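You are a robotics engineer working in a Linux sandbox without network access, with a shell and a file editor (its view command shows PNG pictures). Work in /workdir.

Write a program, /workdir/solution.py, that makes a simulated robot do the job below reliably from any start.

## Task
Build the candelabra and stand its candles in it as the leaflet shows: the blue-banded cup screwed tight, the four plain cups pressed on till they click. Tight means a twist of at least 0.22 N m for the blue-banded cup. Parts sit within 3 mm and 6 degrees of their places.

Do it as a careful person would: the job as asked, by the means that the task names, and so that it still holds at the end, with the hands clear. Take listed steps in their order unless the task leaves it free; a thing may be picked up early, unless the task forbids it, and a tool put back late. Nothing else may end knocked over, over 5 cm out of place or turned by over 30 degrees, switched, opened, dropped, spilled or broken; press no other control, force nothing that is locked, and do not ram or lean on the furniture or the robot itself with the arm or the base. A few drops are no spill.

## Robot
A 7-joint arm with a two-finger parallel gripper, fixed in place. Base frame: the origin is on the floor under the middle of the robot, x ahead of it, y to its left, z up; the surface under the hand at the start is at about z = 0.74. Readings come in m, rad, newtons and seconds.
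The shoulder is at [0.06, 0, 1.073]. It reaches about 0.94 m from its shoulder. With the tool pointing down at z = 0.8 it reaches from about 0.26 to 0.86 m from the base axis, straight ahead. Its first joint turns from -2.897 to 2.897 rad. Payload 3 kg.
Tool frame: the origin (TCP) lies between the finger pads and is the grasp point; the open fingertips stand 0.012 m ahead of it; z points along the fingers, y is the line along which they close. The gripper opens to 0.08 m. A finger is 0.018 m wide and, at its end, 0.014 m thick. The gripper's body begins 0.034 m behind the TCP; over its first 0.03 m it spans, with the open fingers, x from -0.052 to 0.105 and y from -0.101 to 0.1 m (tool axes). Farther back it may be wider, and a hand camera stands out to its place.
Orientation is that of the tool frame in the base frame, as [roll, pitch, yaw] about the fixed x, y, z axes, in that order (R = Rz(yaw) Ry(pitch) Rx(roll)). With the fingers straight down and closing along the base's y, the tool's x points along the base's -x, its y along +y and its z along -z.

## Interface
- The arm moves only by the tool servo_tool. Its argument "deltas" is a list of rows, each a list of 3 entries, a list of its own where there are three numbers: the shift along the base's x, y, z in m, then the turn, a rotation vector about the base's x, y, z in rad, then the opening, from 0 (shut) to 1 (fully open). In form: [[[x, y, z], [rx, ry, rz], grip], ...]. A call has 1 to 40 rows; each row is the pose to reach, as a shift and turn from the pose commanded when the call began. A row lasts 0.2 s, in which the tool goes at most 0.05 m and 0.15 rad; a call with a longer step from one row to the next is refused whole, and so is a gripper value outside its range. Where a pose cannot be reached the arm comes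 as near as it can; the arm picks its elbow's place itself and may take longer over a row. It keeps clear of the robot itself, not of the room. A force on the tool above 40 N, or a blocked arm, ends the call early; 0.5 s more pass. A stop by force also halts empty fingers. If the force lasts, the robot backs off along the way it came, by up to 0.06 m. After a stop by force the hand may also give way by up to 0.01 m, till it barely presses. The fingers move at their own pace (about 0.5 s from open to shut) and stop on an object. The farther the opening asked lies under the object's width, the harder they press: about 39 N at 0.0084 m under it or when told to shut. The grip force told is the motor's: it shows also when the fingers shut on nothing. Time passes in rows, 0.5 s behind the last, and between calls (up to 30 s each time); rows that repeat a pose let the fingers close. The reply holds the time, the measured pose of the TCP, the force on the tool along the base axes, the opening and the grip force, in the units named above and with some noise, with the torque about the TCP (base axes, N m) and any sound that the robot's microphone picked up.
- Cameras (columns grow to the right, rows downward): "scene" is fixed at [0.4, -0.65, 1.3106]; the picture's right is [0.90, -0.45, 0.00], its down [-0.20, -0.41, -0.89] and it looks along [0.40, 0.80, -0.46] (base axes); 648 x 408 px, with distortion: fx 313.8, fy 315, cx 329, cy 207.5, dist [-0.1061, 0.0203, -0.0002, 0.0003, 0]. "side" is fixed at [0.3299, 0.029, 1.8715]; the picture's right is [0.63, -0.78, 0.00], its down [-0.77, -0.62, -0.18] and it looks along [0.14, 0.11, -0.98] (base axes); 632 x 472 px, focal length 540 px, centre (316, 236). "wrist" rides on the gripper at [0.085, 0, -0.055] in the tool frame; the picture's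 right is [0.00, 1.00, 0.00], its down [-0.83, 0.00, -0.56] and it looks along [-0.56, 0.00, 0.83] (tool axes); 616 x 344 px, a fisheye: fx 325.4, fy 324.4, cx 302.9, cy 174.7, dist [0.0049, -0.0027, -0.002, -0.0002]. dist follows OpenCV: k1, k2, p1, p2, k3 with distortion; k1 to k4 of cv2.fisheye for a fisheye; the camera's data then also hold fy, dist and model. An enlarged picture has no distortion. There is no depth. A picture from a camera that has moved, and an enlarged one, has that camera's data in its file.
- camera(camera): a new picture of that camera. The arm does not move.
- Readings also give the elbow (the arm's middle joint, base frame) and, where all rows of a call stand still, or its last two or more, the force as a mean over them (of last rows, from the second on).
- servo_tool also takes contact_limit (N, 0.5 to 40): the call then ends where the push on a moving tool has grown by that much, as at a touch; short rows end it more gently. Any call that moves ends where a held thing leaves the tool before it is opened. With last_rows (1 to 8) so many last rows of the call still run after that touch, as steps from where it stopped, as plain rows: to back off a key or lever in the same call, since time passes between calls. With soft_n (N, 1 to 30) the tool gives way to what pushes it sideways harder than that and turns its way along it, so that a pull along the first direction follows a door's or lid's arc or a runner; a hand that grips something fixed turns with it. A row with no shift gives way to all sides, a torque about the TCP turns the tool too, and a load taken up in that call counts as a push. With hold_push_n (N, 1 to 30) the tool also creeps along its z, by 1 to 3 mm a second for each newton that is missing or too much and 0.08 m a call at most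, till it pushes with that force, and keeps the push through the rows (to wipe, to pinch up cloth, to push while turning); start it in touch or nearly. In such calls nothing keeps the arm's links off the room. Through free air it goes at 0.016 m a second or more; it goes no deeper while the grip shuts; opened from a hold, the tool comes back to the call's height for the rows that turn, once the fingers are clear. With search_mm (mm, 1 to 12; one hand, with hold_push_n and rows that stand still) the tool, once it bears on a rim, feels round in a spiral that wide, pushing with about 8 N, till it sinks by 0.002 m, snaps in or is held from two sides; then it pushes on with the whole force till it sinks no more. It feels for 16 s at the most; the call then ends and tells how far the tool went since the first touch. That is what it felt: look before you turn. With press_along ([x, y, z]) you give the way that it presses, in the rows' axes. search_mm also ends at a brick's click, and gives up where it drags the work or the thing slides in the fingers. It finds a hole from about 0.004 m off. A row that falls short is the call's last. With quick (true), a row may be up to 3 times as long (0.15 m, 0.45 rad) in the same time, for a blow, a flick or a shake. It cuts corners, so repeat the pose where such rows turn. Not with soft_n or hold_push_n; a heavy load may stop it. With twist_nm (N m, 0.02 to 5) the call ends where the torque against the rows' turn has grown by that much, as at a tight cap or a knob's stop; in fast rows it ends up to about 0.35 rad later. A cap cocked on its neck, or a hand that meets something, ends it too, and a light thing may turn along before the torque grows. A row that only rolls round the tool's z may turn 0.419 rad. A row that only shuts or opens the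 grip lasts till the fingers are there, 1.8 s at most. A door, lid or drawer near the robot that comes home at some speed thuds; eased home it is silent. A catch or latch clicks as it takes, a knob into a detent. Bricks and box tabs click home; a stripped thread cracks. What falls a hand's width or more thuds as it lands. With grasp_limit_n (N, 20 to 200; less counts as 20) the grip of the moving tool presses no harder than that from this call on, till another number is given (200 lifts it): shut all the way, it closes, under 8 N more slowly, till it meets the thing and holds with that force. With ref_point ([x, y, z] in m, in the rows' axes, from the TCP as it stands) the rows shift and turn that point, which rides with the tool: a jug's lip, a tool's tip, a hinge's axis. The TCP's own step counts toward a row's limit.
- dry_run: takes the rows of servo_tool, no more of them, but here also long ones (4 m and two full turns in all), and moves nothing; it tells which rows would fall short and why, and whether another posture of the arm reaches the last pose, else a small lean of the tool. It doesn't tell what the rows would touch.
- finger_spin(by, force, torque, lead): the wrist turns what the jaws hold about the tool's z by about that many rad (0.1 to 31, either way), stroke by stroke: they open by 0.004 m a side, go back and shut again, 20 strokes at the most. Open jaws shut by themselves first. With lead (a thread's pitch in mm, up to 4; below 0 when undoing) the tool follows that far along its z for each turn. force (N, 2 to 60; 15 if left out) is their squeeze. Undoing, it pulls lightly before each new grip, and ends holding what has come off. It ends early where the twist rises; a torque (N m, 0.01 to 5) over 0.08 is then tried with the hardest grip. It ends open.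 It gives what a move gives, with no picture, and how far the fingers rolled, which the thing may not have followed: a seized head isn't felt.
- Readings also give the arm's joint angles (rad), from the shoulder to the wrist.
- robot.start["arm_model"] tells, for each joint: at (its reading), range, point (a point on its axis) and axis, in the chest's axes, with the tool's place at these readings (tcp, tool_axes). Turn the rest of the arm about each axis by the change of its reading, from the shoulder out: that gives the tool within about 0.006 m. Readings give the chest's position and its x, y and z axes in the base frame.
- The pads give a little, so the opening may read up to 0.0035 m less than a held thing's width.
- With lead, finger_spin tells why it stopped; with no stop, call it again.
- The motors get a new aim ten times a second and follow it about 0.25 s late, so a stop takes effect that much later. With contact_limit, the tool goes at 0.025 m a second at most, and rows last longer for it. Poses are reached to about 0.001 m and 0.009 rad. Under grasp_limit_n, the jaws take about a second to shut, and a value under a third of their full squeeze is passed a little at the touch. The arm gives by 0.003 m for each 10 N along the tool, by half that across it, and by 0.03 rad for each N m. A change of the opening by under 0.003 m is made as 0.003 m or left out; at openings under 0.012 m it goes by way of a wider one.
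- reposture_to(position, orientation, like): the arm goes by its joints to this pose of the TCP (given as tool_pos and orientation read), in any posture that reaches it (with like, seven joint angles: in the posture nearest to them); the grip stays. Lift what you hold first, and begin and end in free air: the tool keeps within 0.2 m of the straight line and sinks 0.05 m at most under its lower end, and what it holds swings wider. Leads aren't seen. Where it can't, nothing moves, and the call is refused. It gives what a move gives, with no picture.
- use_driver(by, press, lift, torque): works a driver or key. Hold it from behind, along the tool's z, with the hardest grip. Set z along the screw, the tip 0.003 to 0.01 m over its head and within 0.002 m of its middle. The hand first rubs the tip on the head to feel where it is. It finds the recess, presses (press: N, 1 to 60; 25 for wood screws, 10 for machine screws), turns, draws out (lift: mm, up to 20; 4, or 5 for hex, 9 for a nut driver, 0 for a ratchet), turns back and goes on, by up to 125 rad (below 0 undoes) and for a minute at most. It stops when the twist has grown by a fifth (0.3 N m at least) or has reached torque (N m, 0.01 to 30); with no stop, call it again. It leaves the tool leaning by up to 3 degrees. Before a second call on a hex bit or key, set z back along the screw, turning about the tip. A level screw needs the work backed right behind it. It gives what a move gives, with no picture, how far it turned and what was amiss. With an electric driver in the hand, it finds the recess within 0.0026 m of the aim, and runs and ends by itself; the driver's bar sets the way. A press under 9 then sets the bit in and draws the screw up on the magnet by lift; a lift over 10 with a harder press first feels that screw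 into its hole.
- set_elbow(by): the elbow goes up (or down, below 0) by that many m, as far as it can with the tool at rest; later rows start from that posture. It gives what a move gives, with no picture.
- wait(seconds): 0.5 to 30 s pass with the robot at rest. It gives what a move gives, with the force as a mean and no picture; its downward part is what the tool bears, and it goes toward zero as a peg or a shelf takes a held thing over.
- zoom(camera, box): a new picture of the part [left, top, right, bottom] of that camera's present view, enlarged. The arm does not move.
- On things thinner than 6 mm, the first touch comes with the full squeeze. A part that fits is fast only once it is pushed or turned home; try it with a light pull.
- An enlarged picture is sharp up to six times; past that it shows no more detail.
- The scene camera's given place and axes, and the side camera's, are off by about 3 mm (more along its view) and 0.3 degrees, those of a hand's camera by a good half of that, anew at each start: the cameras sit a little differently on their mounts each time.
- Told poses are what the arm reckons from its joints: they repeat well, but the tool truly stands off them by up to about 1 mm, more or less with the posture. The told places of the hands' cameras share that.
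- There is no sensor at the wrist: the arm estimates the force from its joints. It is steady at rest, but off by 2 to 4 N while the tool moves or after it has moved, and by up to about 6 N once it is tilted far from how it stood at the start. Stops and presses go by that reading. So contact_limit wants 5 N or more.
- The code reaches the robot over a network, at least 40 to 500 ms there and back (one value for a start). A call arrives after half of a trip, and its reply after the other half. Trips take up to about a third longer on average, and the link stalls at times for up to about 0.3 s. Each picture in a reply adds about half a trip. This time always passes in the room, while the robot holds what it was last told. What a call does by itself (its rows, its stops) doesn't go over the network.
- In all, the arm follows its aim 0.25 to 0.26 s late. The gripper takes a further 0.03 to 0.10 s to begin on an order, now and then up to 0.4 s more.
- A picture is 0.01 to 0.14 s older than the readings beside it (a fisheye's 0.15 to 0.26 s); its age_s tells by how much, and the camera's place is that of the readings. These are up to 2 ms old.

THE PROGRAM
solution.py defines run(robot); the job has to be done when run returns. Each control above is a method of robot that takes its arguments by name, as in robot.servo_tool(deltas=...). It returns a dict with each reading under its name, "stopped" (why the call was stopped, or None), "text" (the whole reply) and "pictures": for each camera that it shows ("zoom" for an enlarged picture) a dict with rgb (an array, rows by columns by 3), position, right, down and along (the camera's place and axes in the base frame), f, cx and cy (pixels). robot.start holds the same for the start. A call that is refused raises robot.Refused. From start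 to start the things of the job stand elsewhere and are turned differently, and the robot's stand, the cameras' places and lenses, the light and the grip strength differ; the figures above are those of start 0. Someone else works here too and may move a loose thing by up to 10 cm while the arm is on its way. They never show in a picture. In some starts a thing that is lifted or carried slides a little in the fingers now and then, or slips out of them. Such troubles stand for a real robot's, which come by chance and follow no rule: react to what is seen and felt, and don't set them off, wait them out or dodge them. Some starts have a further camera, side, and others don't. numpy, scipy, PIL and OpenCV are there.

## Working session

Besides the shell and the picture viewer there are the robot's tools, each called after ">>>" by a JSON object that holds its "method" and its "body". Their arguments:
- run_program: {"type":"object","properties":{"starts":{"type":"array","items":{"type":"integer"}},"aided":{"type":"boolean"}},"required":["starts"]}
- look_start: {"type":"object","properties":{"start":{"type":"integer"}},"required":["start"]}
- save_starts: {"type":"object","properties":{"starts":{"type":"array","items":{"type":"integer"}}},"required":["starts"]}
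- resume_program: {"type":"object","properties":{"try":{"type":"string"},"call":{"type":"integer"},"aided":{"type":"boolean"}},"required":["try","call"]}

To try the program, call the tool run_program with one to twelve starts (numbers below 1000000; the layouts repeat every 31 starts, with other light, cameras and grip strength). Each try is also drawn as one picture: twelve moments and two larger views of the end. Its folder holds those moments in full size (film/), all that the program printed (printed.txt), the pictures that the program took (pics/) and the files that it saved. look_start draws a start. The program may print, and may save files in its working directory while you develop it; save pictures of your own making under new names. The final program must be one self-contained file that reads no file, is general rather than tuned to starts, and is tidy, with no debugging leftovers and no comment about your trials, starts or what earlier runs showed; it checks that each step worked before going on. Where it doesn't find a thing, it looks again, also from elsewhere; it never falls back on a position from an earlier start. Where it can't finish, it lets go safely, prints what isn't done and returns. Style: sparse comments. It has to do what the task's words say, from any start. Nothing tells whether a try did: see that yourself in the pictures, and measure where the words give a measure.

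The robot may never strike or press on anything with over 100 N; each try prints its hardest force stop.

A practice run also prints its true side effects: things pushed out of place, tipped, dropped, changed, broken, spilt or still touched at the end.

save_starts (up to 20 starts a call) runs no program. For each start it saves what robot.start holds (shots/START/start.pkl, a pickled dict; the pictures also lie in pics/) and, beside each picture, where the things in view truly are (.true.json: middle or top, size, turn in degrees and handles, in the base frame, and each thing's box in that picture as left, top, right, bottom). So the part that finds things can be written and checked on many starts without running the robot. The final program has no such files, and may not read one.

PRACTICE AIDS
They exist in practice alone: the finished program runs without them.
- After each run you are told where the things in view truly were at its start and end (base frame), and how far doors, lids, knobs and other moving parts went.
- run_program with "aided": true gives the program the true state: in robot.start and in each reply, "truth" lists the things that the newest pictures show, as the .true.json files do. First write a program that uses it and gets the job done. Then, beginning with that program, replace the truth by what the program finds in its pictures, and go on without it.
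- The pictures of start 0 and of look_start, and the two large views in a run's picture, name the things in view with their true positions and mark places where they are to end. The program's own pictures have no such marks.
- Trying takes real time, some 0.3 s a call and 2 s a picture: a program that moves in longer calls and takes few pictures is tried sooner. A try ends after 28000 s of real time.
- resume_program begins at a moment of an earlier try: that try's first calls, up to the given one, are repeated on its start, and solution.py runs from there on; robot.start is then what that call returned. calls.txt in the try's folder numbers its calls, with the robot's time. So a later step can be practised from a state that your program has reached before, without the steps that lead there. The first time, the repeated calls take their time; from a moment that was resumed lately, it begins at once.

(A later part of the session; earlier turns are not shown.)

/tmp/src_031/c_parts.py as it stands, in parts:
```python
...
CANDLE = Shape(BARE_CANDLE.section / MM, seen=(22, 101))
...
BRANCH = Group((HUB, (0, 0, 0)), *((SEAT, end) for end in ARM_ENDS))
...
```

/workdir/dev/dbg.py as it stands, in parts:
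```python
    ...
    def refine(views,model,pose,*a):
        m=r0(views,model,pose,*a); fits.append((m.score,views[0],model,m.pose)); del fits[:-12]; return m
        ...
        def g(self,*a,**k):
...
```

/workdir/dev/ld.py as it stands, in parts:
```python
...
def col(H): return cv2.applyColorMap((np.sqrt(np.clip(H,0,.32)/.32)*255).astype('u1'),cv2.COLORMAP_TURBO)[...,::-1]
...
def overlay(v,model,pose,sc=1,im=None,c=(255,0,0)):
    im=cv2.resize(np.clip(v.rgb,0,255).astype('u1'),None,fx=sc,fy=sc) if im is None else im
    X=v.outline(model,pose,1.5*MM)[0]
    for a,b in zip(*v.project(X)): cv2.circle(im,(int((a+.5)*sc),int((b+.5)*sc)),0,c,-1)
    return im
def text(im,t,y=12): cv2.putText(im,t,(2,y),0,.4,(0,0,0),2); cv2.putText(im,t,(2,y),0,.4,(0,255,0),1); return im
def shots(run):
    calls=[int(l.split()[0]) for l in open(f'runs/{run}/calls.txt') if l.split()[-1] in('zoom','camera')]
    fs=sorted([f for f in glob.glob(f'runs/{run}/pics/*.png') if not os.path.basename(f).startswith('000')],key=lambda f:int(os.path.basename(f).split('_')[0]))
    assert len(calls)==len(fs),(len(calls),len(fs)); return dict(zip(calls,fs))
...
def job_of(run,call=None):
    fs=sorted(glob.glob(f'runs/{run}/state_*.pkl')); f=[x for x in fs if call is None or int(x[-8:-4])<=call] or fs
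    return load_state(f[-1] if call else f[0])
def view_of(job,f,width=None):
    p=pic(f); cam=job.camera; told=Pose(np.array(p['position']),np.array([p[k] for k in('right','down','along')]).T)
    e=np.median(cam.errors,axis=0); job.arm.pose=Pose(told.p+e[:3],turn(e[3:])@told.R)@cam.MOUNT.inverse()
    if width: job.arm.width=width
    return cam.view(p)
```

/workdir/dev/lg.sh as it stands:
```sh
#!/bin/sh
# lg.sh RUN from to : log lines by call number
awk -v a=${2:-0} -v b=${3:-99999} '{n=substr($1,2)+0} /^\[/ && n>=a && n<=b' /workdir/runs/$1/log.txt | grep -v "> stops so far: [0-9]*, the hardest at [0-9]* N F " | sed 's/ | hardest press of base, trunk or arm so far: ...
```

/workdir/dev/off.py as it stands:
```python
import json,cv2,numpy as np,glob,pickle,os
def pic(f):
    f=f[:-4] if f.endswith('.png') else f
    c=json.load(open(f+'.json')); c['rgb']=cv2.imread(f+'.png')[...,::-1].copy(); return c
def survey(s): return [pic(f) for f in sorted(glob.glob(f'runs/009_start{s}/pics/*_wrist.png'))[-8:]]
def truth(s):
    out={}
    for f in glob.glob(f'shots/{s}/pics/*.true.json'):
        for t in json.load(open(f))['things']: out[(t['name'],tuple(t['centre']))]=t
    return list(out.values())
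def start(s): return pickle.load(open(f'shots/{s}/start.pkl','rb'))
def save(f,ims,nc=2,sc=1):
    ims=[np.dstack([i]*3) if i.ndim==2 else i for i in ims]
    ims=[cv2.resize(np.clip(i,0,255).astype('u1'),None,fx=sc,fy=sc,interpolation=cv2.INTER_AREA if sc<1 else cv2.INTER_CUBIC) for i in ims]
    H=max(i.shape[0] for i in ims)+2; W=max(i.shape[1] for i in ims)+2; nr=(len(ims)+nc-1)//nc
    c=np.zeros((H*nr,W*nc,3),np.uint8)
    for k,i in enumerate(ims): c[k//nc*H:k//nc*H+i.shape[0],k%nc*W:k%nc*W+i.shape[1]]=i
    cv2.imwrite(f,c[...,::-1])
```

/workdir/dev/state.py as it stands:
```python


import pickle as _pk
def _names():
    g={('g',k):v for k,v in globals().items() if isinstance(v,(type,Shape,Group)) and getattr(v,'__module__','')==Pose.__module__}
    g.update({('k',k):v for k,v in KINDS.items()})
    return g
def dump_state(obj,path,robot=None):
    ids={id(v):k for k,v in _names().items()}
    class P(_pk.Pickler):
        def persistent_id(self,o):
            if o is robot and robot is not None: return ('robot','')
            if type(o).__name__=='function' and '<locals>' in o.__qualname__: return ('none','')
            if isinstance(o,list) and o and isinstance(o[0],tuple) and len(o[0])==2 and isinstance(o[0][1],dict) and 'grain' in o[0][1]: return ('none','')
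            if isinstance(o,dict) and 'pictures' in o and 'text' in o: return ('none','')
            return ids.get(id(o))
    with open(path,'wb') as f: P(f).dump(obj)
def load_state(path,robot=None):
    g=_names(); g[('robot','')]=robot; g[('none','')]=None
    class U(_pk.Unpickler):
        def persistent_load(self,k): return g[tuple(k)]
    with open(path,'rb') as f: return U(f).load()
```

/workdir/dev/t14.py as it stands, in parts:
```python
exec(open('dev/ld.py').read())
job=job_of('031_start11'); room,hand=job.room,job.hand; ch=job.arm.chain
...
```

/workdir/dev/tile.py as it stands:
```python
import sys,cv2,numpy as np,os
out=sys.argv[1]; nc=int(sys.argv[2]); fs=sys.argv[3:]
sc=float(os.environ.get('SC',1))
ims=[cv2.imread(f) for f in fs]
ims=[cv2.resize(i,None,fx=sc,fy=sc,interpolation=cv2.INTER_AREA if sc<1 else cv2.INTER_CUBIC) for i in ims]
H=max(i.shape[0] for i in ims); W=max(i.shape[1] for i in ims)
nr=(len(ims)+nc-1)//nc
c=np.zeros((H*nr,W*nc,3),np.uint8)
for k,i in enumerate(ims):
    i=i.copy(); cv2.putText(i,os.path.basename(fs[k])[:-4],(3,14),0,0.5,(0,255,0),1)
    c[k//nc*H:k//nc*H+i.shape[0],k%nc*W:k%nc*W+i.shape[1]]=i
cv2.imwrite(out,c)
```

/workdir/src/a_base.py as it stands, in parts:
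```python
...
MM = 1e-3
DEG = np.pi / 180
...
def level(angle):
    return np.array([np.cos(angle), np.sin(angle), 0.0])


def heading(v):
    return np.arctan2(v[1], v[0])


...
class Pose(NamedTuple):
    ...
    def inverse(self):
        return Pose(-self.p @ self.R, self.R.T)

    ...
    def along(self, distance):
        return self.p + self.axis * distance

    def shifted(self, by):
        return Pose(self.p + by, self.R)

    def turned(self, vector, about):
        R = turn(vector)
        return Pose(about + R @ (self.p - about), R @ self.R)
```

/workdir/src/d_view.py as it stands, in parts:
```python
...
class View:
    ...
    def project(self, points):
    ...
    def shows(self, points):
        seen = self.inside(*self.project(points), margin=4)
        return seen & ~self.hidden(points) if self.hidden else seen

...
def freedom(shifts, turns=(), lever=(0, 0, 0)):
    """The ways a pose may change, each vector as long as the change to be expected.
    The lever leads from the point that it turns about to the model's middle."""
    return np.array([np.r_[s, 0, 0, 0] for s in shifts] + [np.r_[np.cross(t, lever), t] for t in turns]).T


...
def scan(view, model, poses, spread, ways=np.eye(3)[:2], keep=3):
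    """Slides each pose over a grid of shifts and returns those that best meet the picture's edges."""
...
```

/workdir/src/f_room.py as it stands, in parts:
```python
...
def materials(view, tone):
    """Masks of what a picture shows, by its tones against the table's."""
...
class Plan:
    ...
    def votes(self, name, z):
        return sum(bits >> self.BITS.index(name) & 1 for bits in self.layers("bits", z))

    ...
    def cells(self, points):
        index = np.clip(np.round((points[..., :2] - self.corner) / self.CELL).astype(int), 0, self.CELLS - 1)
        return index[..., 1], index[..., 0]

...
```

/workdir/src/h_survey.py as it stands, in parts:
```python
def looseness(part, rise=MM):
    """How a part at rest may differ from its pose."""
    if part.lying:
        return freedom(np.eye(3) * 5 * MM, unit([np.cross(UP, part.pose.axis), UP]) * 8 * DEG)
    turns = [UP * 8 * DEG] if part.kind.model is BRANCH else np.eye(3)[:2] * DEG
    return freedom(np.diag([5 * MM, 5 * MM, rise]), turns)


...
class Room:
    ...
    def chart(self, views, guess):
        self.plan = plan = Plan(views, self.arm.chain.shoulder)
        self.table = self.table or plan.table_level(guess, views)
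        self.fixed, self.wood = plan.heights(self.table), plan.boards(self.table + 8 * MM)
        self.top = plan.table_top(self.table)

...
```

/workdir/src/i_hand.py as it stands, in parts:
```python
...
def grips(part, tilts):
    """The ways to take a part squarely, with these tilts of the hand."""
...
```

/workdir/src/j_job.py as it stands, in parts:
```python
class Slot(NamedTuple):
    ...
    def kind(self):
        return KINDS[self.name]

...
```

```bash
cd /workdir
W=150 dev/lg.sh 032_start7 600 1278 | grep -E "sight (blue|cream)|SURVEY|PRINT|GRASP|follow" | cut -c1-190 | head -60
```

```text
[611 t1322] sight blue candle 0.98 (758.6 170.9 4.9) lean 0.1@-17 [-0.1  0.6  0. ]
[614 t1329] GRASP blue candle (759.0 171.2 85.7) f150 t-0 w20.3 26N q [ 0.2  0.8  0.   1.5 -0.   0.8 -2.4]
[626 t1351] sight blue candle 0.95 (517.4 427.7 151.6) lean 0.1@78 [-0.4 -0.3 -0.3]
[629 t1359] sight blue candle 0.53 None None
[629 t1359] PRINT blue candle on arm 2: the blue candle is no longer where it was
[634 t1366] follow_foot 0.39959666 [0. 0. 0.]
[731 t1499] SURVEY table 0.7389 {'blue candle': 3, 'cream candle': 1} cpu 220
[734 t1505] follow_arms -0.1
[737 t1513] sight blue candle 0.95 (680.7 242.4 5.0) lean 0.1@68 [-0.4 -0.3  0.1]
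[740 t1520] GRASP blue candle (680.1 241.9 83.9) f120 t0 w20.4 26N q [ 0.4  0.7 -0.   1.7  0.   0.7 -1.7]
[753 t1543] sight blue candle 0.95 (419.6 351.9 152.1) lean 0.2@90 [0.2 0.1 0.2]
[756 t1551] sight blue candle 0.97 (797.3 134.7 5.2) lean 0.2@-25 [-0.8  1.  -0.3]
[759 t1557] GRASP blue candle (797.9 135.0 85.1) f135 t0 w20.4 26N q [ 0.2  0.9 -0.1  1.3  0.1  1.  -2.2]
[771 t1579] sight blue candle 0.96 (495.2 253.3 152.5) lean 0.3@-24 [-0.6 -0.   0.6]
[774 t1585] sight blue candle 0.61 None None
[774 t1585] PRINT blue candle on arm 4: the blue candle is no longer where it was
[779 t1596] follow_foot 0.49776134 [0. 0. 0.]
[861 t1703] SURVEY table 0.7389 {'blue candle': 1} cpu 248
[864 t1710] follow_arms -0.0
[867 t1718] sight blue candle 0.98 (836.5 98.0 5.1) lean 0.1@-55 [-0.8  0.5  0.1]
[870 t1725] GRASP blue candle (836.8 98.0 84.8) f120 t-0 w20.4 26N q [ 0.3  1.1 -0.3  1.   0.3  1.1 -2.1]
[882 t1747] sight blue candle 0.94 (594.1 329.6 152.3) lean 0.2@-67 [0.2 0.3 0.4]
[882 t1747] PRINT cream candle in the middle: no cream candle was found
[887 t1754] follow_foot 0.41102085 [0. 0. 0.]
[960 t1845] SURVEY table 0.7389 {} cpu 265
[963 t1854] sight cream candle 0.07 None None
[965 t1858] sight cream candle 0.26 None None
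[967 t1864] sight cream candle 0.13 None None
[967 t1864] PRINT cream candle in the middle: no cream candle was found
[972 t1869] follow_foot 0.41568053 [0. 0. 0.]
[1105 t2049] SURVEY table 0.7389 {} cpu 302
[1108 t2055] sight cream candle 0.37 None None
[1110 t2059] sight cream candle 0.21 None None
[1112 t2063] sight cream candle 0.28 None None
[1112 t2063] PRINT cream candle in the middle: no cream candle was found
[1117 t2072] follow_foot 0.4172141 [0. 0. 0.]
[1252 t2241] SURVEY table 0.7389 {'cream candle': 1} cpu 332
[1257 t2255] sight cream candle 0.92 (720.1 206.5 5.3) lean 0.1@2 [-0.2  0.  -0.2]
[1260 t2262] GRASP cream candle (720.1 206.6 84.5) f-150 t0 w20.4 26N q [ 0.2  0.8  0.1  1.6 -0.1  0.8 -3.3]
[1273 t2286] sight cream candle 0.95 (506.3 339.9 194.4) lean 0.1@-149 [ 0.3 -0.1  0.5]
[1278 t2292] PRINT The candelabra is built and its candles stand.
```

```bash
cd /workdir && W=170 dev/lg.sh 032_start12 235 372 | grep -v "touch F" | head -40; echo ...; W=170 dev/lg.sh 032_start12 685 1060 | grep -v "touch F" | grep -E "sight|PINCH|SET_|GRASP|PRINT|RELEASE|find_again|shut|<" | head -60
```

```text
[239 t440] sight collar 0.84 (479.1 443.6 97.3) lean 0.2@39 [ 0.5 -0.5  0.3]
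[239 t440] == done fit collar in the middle  real 291 cpu 102
[242 t446] sight branch 0.78 (575.7 123.3 14.8) lean 0.0@0 [-0.2 -0.2  0.8]
[245 t454] shut w25.9
[245 t454] GRASP branch (574.9 123.5 42.2) f135 t-0 w25.9 34N q [ 0.4  0.5 -0.1  2.3  0.2  0.4 -2.2]
[248 t460] review 0.34 d [ 8.4  1.  -7.8] turn [ 0.2 20.2  0. ] w25.5
[249 t460] seat 0.95 (478.7 444.0 111.0) lean 0.0@0 [ 0.1 -0.   0. ]
[250 t463] lower from (477.7 447.2 206.2) lean 0.0@-101
[251 t465] lowered False 94.5 (478.0 445.9 205.5) lean 0.0@-90 F [-1.2 -1.9 -1.9]
[255 t473] review failed; best 0.32
[255 t473] find_seat failed; best 0.32
[255 t473] PRINT branch in the middle: the branch does not show in the fingers as it should
[255 t473] RECOVER (1,) w25.5 (489.9 455.7 249.1) f47 t21
[260 t484] RELEASE (555.1 136.5 51.5) f40 t21 part (553.8 136.6 30.6) lean 0.0@-177 w25.5 q [ 0.4  0.5  0.   2.3  1.5  0.1 -1.7]
[266 t493] follow_foot 0.5496536 [0. 0. 0.]
[363 t634] SURVEY table 0.7390 {'pan': 5, 'branch': 1, 'blue-banded cup': 1, 'plain cup': 4, 'ball': 1, 'blue candle': 4, 'cream candle': 1} cpu 131
[363 t634] SET_ASIDE branch (553.6 136.6 14.0) lean 0.0@0
[363 t634] PINCH
[366 t647] sight branch 0.27 None None
[366 t647] PRINT branch in the middle: the branch is no longer where it was
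[366 t647] RECOVER (2,) w79.5 (553.4 136.5 96.0) f30 t0
[371 t655] follow_foot 0.5214381 [0. 0. 0.]
...
[690 t1343]   <servo_tool>  F [-3.5 -3.4 10.1] z163.4 w30.0 
[691 t1345]   <servo_tool>  F [-4.6 -4.2 14. ] z163.3 w30.0 
[692 t1347]   <servo_tool>  F [-5.4 -5.3 16.3] z163.2 w30.0 
[693 t1349]   <servo_tool> heard: snap F [-7.4 -4.8 20.3] z162.2 w30.0 
[694 t1351]   <servo_tool>  F [-3.9  0.4  4. ] z162.2 w30.0 
[694 t1351] RELEASE (390.5 442.6 162.2) f-31 t-0 part (391.2 442.2 135.7) lean 0.3@166 w30.0 q [ 1.1  0.3 -0.1  2.2  0.1  0.7  1.4]
[698 t1357] sight plain cup 0.95 (391.1 442.4 136.0) lean 0.3@138 [-0.1  0.8  0.7]
[698 t1357] SET_ASIDE plain cup (83.9 682.6 10.4) lean 82.6@73
[698 t1357] PINCH
[701 t1370] sight plain cup 0.93 (83.2 682.1 11.6) lean 82.9@72 [-0.7 -0.6  1.2]
[704 t1379] PRINT plain cup on arm 2: the fingers met something beside the plain cup
[797 t1498] sight branch 0.79 (479.9 444.7 110.8) lean 0.1@112 [ 0.9 -0.2 -0.5]
[797 t1498] SET_ASIDE plain cup (83.2 682.1 11.6) lean 82.9@72
[797 t1498] PINCH
[800 t1511] sight plain cup 0.94 (83.2 683.1 12.2) lean 87.4@72 [0.  1.  0.5]
[803 t1520] shut w44.0
[803 t1520] GRASP plain cup (91.2 701.0 21.8) f135 t15 w44.0 34N q [ 1.2  0.9  0.3  1.7 -0.1  0.4 -0.9]
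[808 t1535] RELEASE (512.3 181.1 23.1) f-177 t3 part (522.1 164.2 13.3) lean 87.4@120 w44.0 q [ 0.3  0.5  0.1  2.4  0.2  0.3 -3.1]
[814 t1544] find_again True (525.3 165.7 14.2) lean 88.6@120
[821 t1568] sight plain cup 0.93 (523.8 166.3 13.0) lean 87.2@120 [-1.5  0.6 -1.2]
[824 t1575] shut w30.0
[824 t1575] GRASP plain cup (511.1 189.2 16.9) f-60 t30 w30.0 34N q [ 1.4  0.8 -0.8  2.4  0.1  0.3  1.7]
[830 t1590] RELEASE (514.0 176.8 35.4) f-60 t-56 part (513.1 178.3 9.4) lean 0.0@32 w29.2 q [ 0.8  0.8 -0.7  2.   1.3  1.6  0.3]
[838 t1608] sight plain cup 0.00 None None
[838 t1608] PRINT plain cup on arm 2: the plain cup is no longer where it was
[988 t1833] sight branch 0.83 (479.1 444.2 111.7) lean 0.1@112 [ 0.1 -0.8  0.4]
[991 t1840] sight plain cup 0.92 (511.0 242.1 0.3) lean 0.3@-26 [-0.6  0.7  0.1]
[994 t1847] shut w30.3
[994 t1847] GRASP plain cup (511.3 242.8 27.5) f135 t-0 w30.3 34N q [ 0.8  0.5 -0.3  2.3  0.4  0.4 -2.1]
[1003 t1865]   <servo_tool>  F [-3.4 -3.3 11.3] z164.3 w30.3 
[1004 t1867]   <servo_tool>  F [-4.3 -3.9 14.1] z164.2 w30.3 
[1005 t1869]   <servo_tool>  F [-4.8 -4.6 16.1] z164.1 w30.3 
[1006 t1871]   <servo_tool> heard: snap F [-5.8 -5.6 20.4] z163.1 w30.3 
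[1007 t1873]   <servo_tool>  F [-1.  -1.2  3.6] z163.2 w30.3 
[1007 t1873] RELEASE (481.5 355.8 163.2) f130 t-0 part (481.3 356.0 135.9) lean 0.0@-52 w30.3 q [ 1.   0.3 -0.3  2.2  0.1  0.7 -1.7]
[1011 t1878] sight plain cup 0.96 (481.4 356.1 135.5) lean 0.1@-67 [ 0.7 -0.3  0.2]
[1011 t1878] SET_ASIDE plain cup (358.6 282.5 13.0) lean 87.6@29
[1014 t1888] sight plain cup 0.97 (358.5 282.4 13.1) lean 87.7@29 [-0.1 -0.   0.1]
[1017 t1895] shut w29.6
[1017 t1895] GRASP plain cup (379.4 294.3 16.7) f29 t-0 w29.6 34N q [ 0.9  0.4 -0.1  2.6  0.2  0.2  0.1]
[1023 t1909] RELEASE (629.2 68.6 16.8) f-1 t0 part (605.2 68.4 13.3) lean 87.4@0 w29.6 q [ 0.5  0.7 -0.3  2.1  0.5  0.5 -0.2]
[1028 t1922] sight plain cup 0.94 (605.2 69.0 12.7) lean 87.1@0 [-0.   0.6 -0.2]
[1031 t1929] shut w30.0
[1031 t1929] GRASP plain cup (630.7 69.2 16.1) f-179 t30 w30.0 33N q [ 0.   0.8  0.1  1.6 -0.   1.2 -3. ]
[1037 t1944] RELEASE (623.0 68.4 25.9) f159 t-57 part (624.8 67.8 0.3) lean 0.0@-168 w30.0 q [ 0.4  0.6 -0.1  2.2 -2.4  0.7 -0.2]
[1042 t1954] sight plain cup 0.93 (624.7 67.6 -0.2) lean 0.2@-6 [-0.  -0.2  0.8]
[1045 t1961] shut w30.0
[1045 t1961] GRASP plain cup (624.5 67.4 26.4) f165 t0 w30.0 34N q [ 0.   0.6  0.1  2.1 -0.1  0.4 -2.7]
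[1047 t1966]   <servo_tool> heard: thud | stopped in row 7: the held thing left the tool; the commanded pose is now the measured one F [-1.1 -0.5  0.9] z215.2 w0.0 
[1047 t1966] PRINT plain cup on arm 3: the part slipped out of the fingers
[1048 t1968] RELEASE (632.1 136.7 215.1) f165 t-0 part (632.0 136.7 188.1) lean 0.2@-14 w0.0 q [ 0.   0.3  0.2  2.  -0.1  0.8 -2.6]
[1054 t1978] find_again False False
```

```bash
cd /workdir && ls runs/032_start12/fits | sed -n 1,30p | tr '\n' ' '; python dev/tile.py pics/t.png 4 runs/032_start12/fits/0242_* runs/032_start12/fits/0248_* runs/032_start12/fits/0255_review* runs/032_start12/fits/0363_map.png runs/032_start12/fits/0366_* runs/032_start7/fits/0629_* runs/032_start7/fits/0774_* runs/032_start7/fits/0861_map.png
```

```text
0168_map.png 0176_sight.jpg 0183_review.jpg 0190_sight.jpg 0197_review.jpg 0204_sight.jpg 0210_review.jpg 0211_find_seat.jpg 0220_sight.jpg 0223_sight.jpg 0229_review.jpg 0230_find_seat.jpg 0239_sight.jpg 0242_sight.jpg 0248_review.jpg 0249_find_seat.jpg 0255_find_seatFAIL.jpg 0255_reviewFAIL.jpg 0266_follow_foot.jpg 0363_map.png 0366_sight.jpg 0371_follow_foot.jpg 0501_map.png 0504_sight.jpg 0510_review.jpg 0511_find_seat.jpg 0519_sight.jpg 0522_sight.jpg 0528_review.jpg 0529_find_seat.jpg 
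```

View /workdir/pics/t.png

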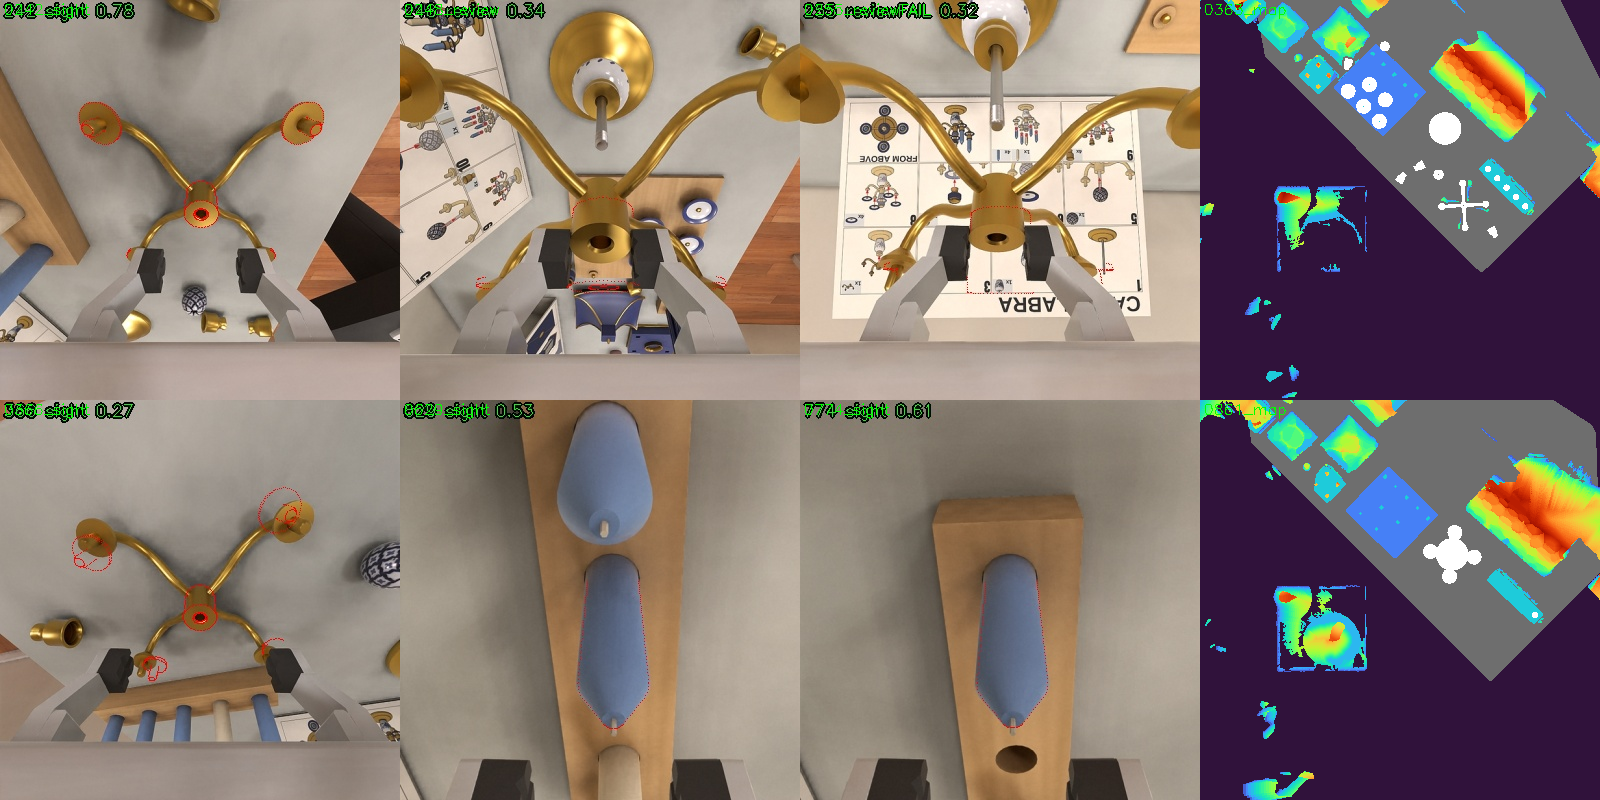

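```bash
cd /workdir && cat > dev/t15.py <<'E'
exec(open('dev/ld.py').read())
run='032_start7'; job=job_of(run,626); sh=shots(run); room=job.room
for n in(629,774):
    v=view_of(job,sh[n],.08); p=min(room.loose,key=lambda p:np.linalg.norm(np.cross(p.centre-v.eye,v.camera.axis)))
    print(p.kind.name,p.pose.p,p.pose.lean/DEG)
    for st in scan(v,CANDLE,[p.pose],12*MM):
        m=refine([v],CANDLE,st,looseness(p),1.5*MM); m2=refine([v],CANDLE,m.pose,looseness(p),1.5*MM); m3=refine([v],CANDLE,st,looseness(p),3*MM)
        print((st.p-p.pose.p)*1e3,*[('%.2f'%x.score,(x.pose.p-p.pose.p)*1e3,'%.1f'%(x.pose.lean/DEG)) for x in(m,m2,m3)])
vs=[view_of(job,f,.08) for n,f in sh.items() if 780<n<861 and 'wrist' in f]; print(len(vs))
room.chart(vs,.74); plan=room.plan
P=np.array([.720,.207,.80]); r,c=plan.cells(P); ims=[]
def cut(im): return cv2.resize(im[r-25:r+25,c-25:c+25][::-1],None,fx=5,fy=5,interpolation=0)
ims.append(cut(col(room.fixed)))
for name in('ground',):
  for h in (.03,.07):
    ims.append(text(cut(col(plan.votes(name,.74+h)/25)).copy(),name+str(h)))
for v in vs:
    if v.shows(P[None])[0]:
        u,w=map(int,v.project(P)); m=materials(v,plan.tone); im2=np.clip(v.rgb,0,255).astype('u1'); im2[m['wood'],1]=0; im2[m['table'],0]=0
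        ims+= [cv2.resize(cv2.getRectSubPix(im2,(70,70),(u,w)),(250,250),interpolation=0)]
save('pics/t.png',ims[:12],6)
E
python dev/t15.py
```

```text
blue candle [0.8  0.14 0.74] 0.07604922543152542
[-6.4  1.6  0. ] ('0.53', array([-6.01,  0.72,  0.65]), '0.4') ('0.63', array([-5.12, -0.08,  1.54]), '0.5') ('0.50', array([-5.76,  0.68,  0.73]), '0.4')
[12. 12.  0.] ('0.32', array([12.55, 13.01,  0.01]), '0.1') ('0.33', array([11.93, 13.77,  0.04]), '0.1') ('0.33', array([12.28, 13.33,  0.02]), '0.1')
[-6.4 12.   0. ] ('0.07', array([-5.82, 10.81, -0.06]), '0.1') ('0.09', array([-4.85, 10.05, -0.13]), '0.1') ('0.12', array([-8.96, 13.57,  0.18]), '0.0')
blue candle [0.84 0.1  0.74] 0.07329345963466978
[-6.4  2.4  0. ] ('0.61', array([-6.7 ,  1.45,  0.37]), '0.5') ('0.63', array([-6.56,  1.31,  0.75]), '0.5') ('0.62', array([-6.47,  1.31,  0.53]), '0.5')
[12. 12.  0.] ('0.34', array([12.3 , 13.68,  0.03]), '0.1') ('0.34', array([11.63, 14.54,  0.06]), '0.1') ('0.35', array([12.28, 13.68,  0.02]), '0.0')
[  9.6 -10.4   0. ] ('0.20', array([ 9.11, -9.84,  0.02]), '0.0') ('0.20', array([ 8.37, -9.22,  0.05]), '0.1') ('0.20', array([ 9.17, -9.89,  0.03]), '0.0')
21
```

View /workdir/pics/t.png

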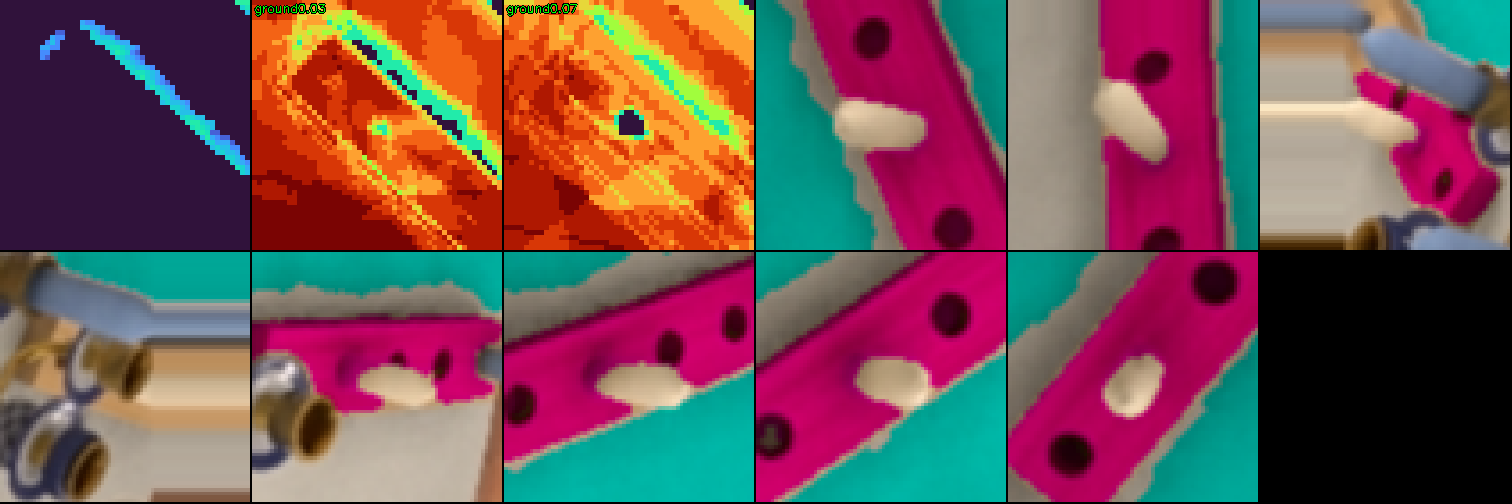

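```bash
cd /workdir && cat > dev/t15.py <<'E'
exec(open('dev/ld.py').read())
run='032_start7'; job=job_of(run,626); sh=shots(run); room=job.room; ims=[]
for n in(629,774):
    v=view_of(job,sh[n],.08); p=min(room.loose,key=lambda p:np.linalg.norm(np.cross(p.centre-v.eye,v.camera.axis)))
    print(p.kind.name,p.pose.p*1e3,p.pose.lean/DEG,v.eye,v.camera.axis)
    d=level(heading(v.camera.axis))
    for s in range(-4,13,2):
        m=refine([v],CANDLE,p.pose.shifted(d*s*MM),looseness(p),1.5*MM); print(s,'%.2f'%m.score,(m.pose.p-p.pose.p)*1e3,'%.1f'%(m.pose.lean/DEG))
    ims.append(overlay(v,CANDLE,p.pose)[::,::])
print(ims[0].shape)
save('pics/t.png',ims,2)
E
python dev/t15.py
```

```text
blue candle [800.27 136.38 740.01] 0.07604922543152542 [0.86 0.07 0.93] [-0.4   0.4  -0.82]
-4 0.67 [-2.6  -1.67  0.11] 0.0
-2 0.67 [-2.66 -1.62  0.24] 0.1
0 0.58 [-5.18  1.86  0.45] 0.3
2 0.64 [-4.37  0.45  1.21] 0.5
4 0.60 [-5.41  2.16  0.33] 0.3
6 0.60 [-5.5   2.3   0.25] 0.4
8 0.60 [-5.61  2.43  0.18] 0.4
10 0.45 [-6.08  2.91  0.04] 0.3
12 0.34 [-10.13   7.65   0.03] 0.1
blue candle [839.24 100.   739.91] 0.07329345963466978 [0.9  0.04 0.93] [-0.4   0.4  -0.83]
-4 0.67 [-2.84 -1.02  0.04] 0.1
-2 0.69 [-2.9  -0.98  0.22] 0.2
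0 0.69 [-2.95 -0.93  0.26] 0.2
2 0.88 [-4.39  0.34  1.44] 0.7
4 0.62 [-4.83  1.47  0.99] 0.4
6 0.62 [-5.62  2.75  0.29] 0.4
8 0.62 [-5.71  2.86  0.19] 0.4
10 0.61 [-5.81  3.    0.12] 0.4
12 0.33 [-10.56   8.36   0.05] 0.1
(616, 616, 3)
```

View /workdir/pics/t.png

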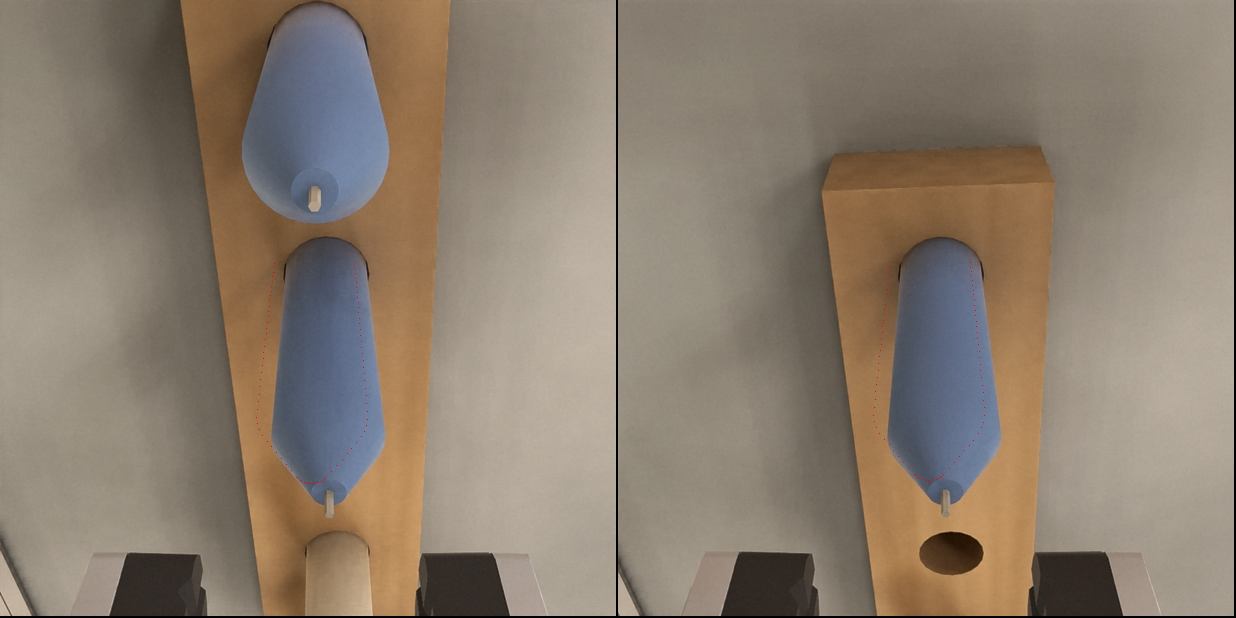

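```bash
cd /workdir && grep -h -A3 "GRASP branch" runs/0{29,30,31,32}_start*/log.txt | grep review | cut -c1-100 | awk '{print $4}' | tr '\n' ' '; cat > dev/t15.py <<'E'
exec(open('dev/ld.py').read())
run='032_start12'; job=job_of(run,239); sh=shots(run); room=job.room; ims=[]; arm=job.arm
p=[p for p in room.loose if p.kind.name=='branch'][0]
for n in(248,255):
  v=view_of(job,sh[n],.0255); G=grips(p,(0,)); hold=[g for g in G if abs(g.pose.p[2]-.782)<.0025][0].hold; model=BRANCH
  pose, pads, (x, y, z) = arm.pose @ hold, arm.pose.along(.003), arm.pose.R.T
  free = freedom([x * MM, y * MM / 2, z * 2 * MM], [x * DEG, y * 4 * DEG, z * 2 * DEG], pose.along(model.height / 2) - pads)
  starts=[pose.turned(y*a*DEG,pads) for a in [0, -3, 3, -6, 6, -10, 10, -15, 15, -22, 22]]
  for sp in(8,14):
    ms=[refine([v],model,s,free) for s in scan(v,model,starts,sp*MM,[z,y/8],keep=6)]
    for m in ms:
        h=arm.pose.inverse()@m.pose; print(n,sp,'%.2f'%m.score,(h.p-hold.p)*1e3,np.cross(hold.axis,h.axis)/DEG)
  ims.append(overlay(v,model,max(ms,key=lambda m:m.score).pose))
save('pics/t.png',ims,2)
E
python dev/t15.py
```

```text
0.78 0.77 0.82 0.74 0.75 0.68 0.73 0.79 0.78 0.81 0.73 0.83 0.80 0.74 0.34 0.85 0.82 0.84 248 8 0.27 [ 8.75 -1.17 -9.06] [-0.01 21.12  0.  ]
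248 8 0.34 [ 8.39  0.96 -7.81] [ 0.15 20.15  0.  ]
248 8 0.26 [ 8.93  0.22 -9.76] [ 0.08 21.54  0.  ]
248 8 0.32 [ 7.1  -0.23 -7.26] [-0.07 16.81  0.  ]
248 8 0.32 [ 6.49 -0.91 -7.05] [-0.32 15.97  0.  ]
248 8 0.33 [ 7.08  0.87 -7.26] [ 0.17 16.91  0.  ]
248 14 0.85 [ 0.6  -0.   10.82] [ 0.01 -0.3   0.  ]
248 14 0.85 [ 0.6   0.   10.83] [ 0.01 -0.3   0.  ]
248 14 0.85 [ 0.6  -0.   10.82] [ 0.01 -0.31  0.  ]
248 14 0.28 [ 8.87 -1.52 -9.25] [-0.11 21.01  0.  ]
248 14 0.58 [ 1.5   0.02 11.13] [-0.01  2.39  0.  ]
248 14 0.36 [ 8.44  1.8  -7.84] [ 0.01 20.19  0.  ]
255 8 0.22 [ 8.57 -0.1   6.31] [ 0.02 20.72  0.  ]
255 8 0.23 [ 4.52 -0.05  8.14] [-0.11 11.44  0.  ]
255 8 0.28 [4.21 0.31 8.31] [-0.16 11.2   0.  ]
255 8 0.25 [ 4.88 -0.15  8.27] [-0.06 12.77  0.  ]
255 8 0.24 [4.71 0.08 8.39] [-0.01 12.74  0.  ]
255 8 0.17 [-9.37  0.48  5.1 ] [  0.09 -22.09   0.  ]
255 14 0.50 [ 4.42  0.32 11.99] [-0.37  9.96  0.  ]
255 14 0.50 [ 4.63  0.25 11.96] [-0.11 10.49  0.  ]
255 14 0.45 [ 3.75  0.24 12.29] [-0.14  9.16  0.  ]
255 14 0.43 [ 5.89  0.51 11.73] [-0.7  14.52  0.  ]
255 14 0.27 [ 2.38  0.17 12.57] [-0.24  5.47  0.  ]
255 14 0.23 [ 2.1   0.22 12.47] [-0.15  4.34  0.  ]
```

View /workdir/pics/t.png

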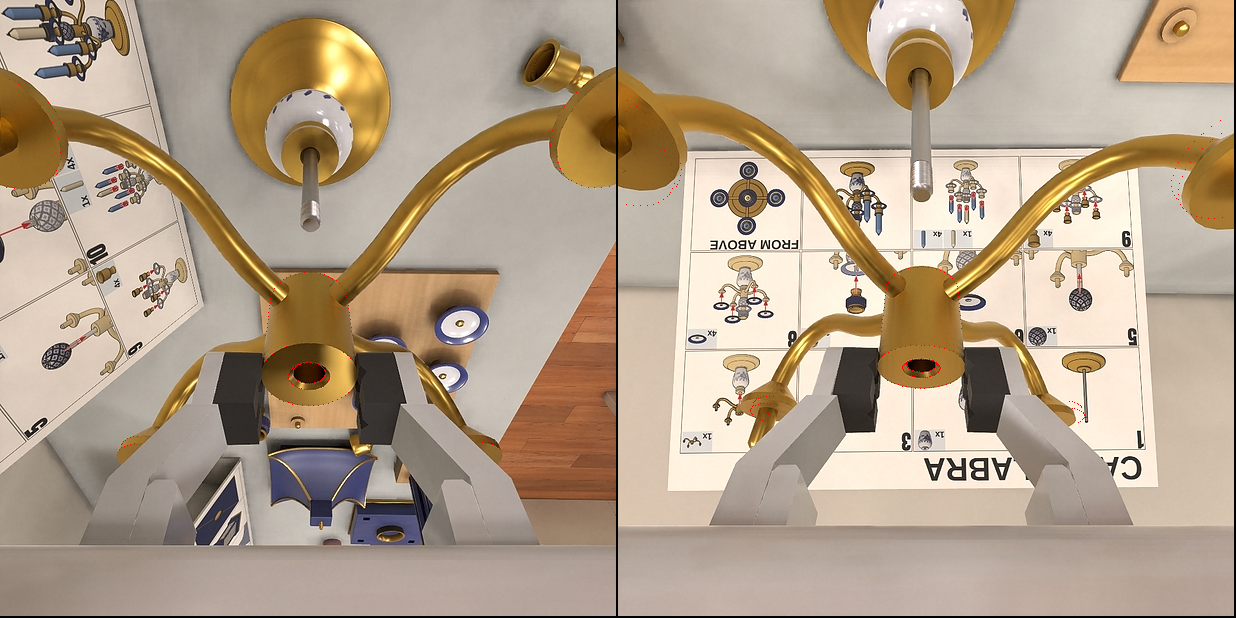

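```bash
cd /workdir && W=200 dev/lg.sh 032_start12 824 838; for k in stem collar ball pan blue-banded "plain cup" "blue candle" "cream candle"; do echo -n "$k: "; grep -h -A3 "GRASP $k" runs/0{30,31,32}_start*/log.txt | grep "review [0-9]" | awk '{print $4}' | sort | awk '{a[NR]=$1} END{print NR, a[1],a[2],a[3],a[4],"med",a[int(NR/2)]}'; done; grep -h "review [0-9]" runs/0{30,31,32}_start*/log.txt | python -c "
import sys,re
for l in sys.stdin:
    m=re.findall(r'\[([^\]]*)\]',l); d=[float(x) for x in m[1].split()]; t=[float(x) for x in m[2].split()]
    if abs(d[2])>3.5 or max(map(abs,t))>7: print(l.strip()[:110])
"
```

```text
[824 t1575] shut w30.0
[824 t1575] GRASP plain cup (511.1 189.2 16.9) f-60 t30 w30.0 34N q [ 1.4  0.8 -0.8  2.4  0.1  0.3  1.7]
[828 t1586] review 1.00 d [-0.3 -0.   0.1] turn [0.  1.4 0. ] w30.0
[830 t1590]   <servo_tool> stopped in row 4: touch F [-0.3 -2.9  1.9] z35.4 w29.2 
[830 t1590] RELEASE (514.0 176.8 35.4) f-60 t-56 part (513.1 178.3 9.4) lean 0.0@32 w29.2 q [ 0.8  0.8 -0.7  2.   1.3  1.6  0.3]
[833 t1598] TWISTED False [ 1.6  0.6 -1.2  2.4  0.8  0.7  0.8] [ 1.3  0.7 -0.8  2.3  1.1  0.6  0.7] [0.4 0.5 0.  2.4 0.  0.3 1.4] 0.59 [0 0 0 0 0] [0 0 0 0 0]
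[838 t1608] sight plain cup 0.00 None None
[838 t1608] PRINT plain cup on arm 2: the plain cup is no longer where it was
[838 t1608] RECOVER (2,) w40.3 (512.7 178.9 80.7) f-60 t0
stem: 15 0.78 0.78 0.90 0.91 med 0.92
collar: 15 0.98 0.98 0.99 0.99 med 1.00
ball: 26 0.56 0.62 0.65 0.66 med 0.81
pan: 62 0.60 0.92 0.93 0.93 med 0.96
blue-banded: 20 0.85 0.87 0.91 0.91 med 0.92
plain cup: 136 0.79 0.85 0.85 0.86 med 0.97
blue candle: 39 0.68 0.78 0.84 0.85 med 0.94
cream candle: 9 0.86 0.86 0.91 0.93 med 0.93
[454 t946] review 0.80 d [ 7.   0.1 -3.6] turn [-0.7 22.9  0. ] w36.4
[466 t966] review 0.79 d [ 2.3  0.  -0.9] turn [-0.   9.  -0.1] w36.3
[628 t1255] review 0.67 d [ 7.2 -0.2 -0.6] turn [-0.  23.4  0. ] w34.8
[652 t1296] review 0.67 d [ 2.9 -0.2 -1.2] turn [-0.   8.6 -0.1] w34.7
[781 t1520] review 0.70 d [ 5.2 -0.1 -2.5] turn [-0.2 16.3  0. ] w36.3
[811 t1570] review 0.73 d [ 3.7 -0.2 -1.7] turn [-0.1 14.1 -0.1] w36.3
[932 t1786] review 0.62 d [-5.1 -0.1 -0.9] turn [ -0.3 -17.5  -0. ] w36.2
[1094 t2078] review 0.74 d [ 7.   0.1 -2. ] turn [-0.1 22.   0. ] w34.7
[1254 t2362] review 0.61 d [-4.1 -0.8 -0.3] turn [ -0.  -15.9   0. ] w36.2
[235 t486] review 0.90 d [ 6.5  0.  -1.4] turn [ 0. 21. -0.] w33.9
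[247 t507] review 0.91 d [-6.2  0.1  2.7] turn [ -0.1 -21.   -0. ] w33.9
[253 t519] review 0.88 d [ 6.2 -0.1 -2.7] turn [-0.1 20.6  0. ] w33.9
[265 t496] review 0.74 d [ 0.5 -0.1  4. ] turn [-0.  -0.2 -0. ] w25.9
[248 t460] review 0.34 d [ 8.4  1.  -7.8] turn [ 0.2 20.2  0. ] w25.5
[764 t1680] review 0.72 d [ 3.6 -0.2  4.7] turn [ 0.2  2.7 -0. ] w19.5
[771 t1693] review 0.80 d [1.3 0.1 7.2] turn [-0.1  0.6  0. ] w19.5
[779 t1708] review 0.95 d [-1.3 -0.2  4.8] turn [ 0.2 -1.6 -0. ] w19.5
```

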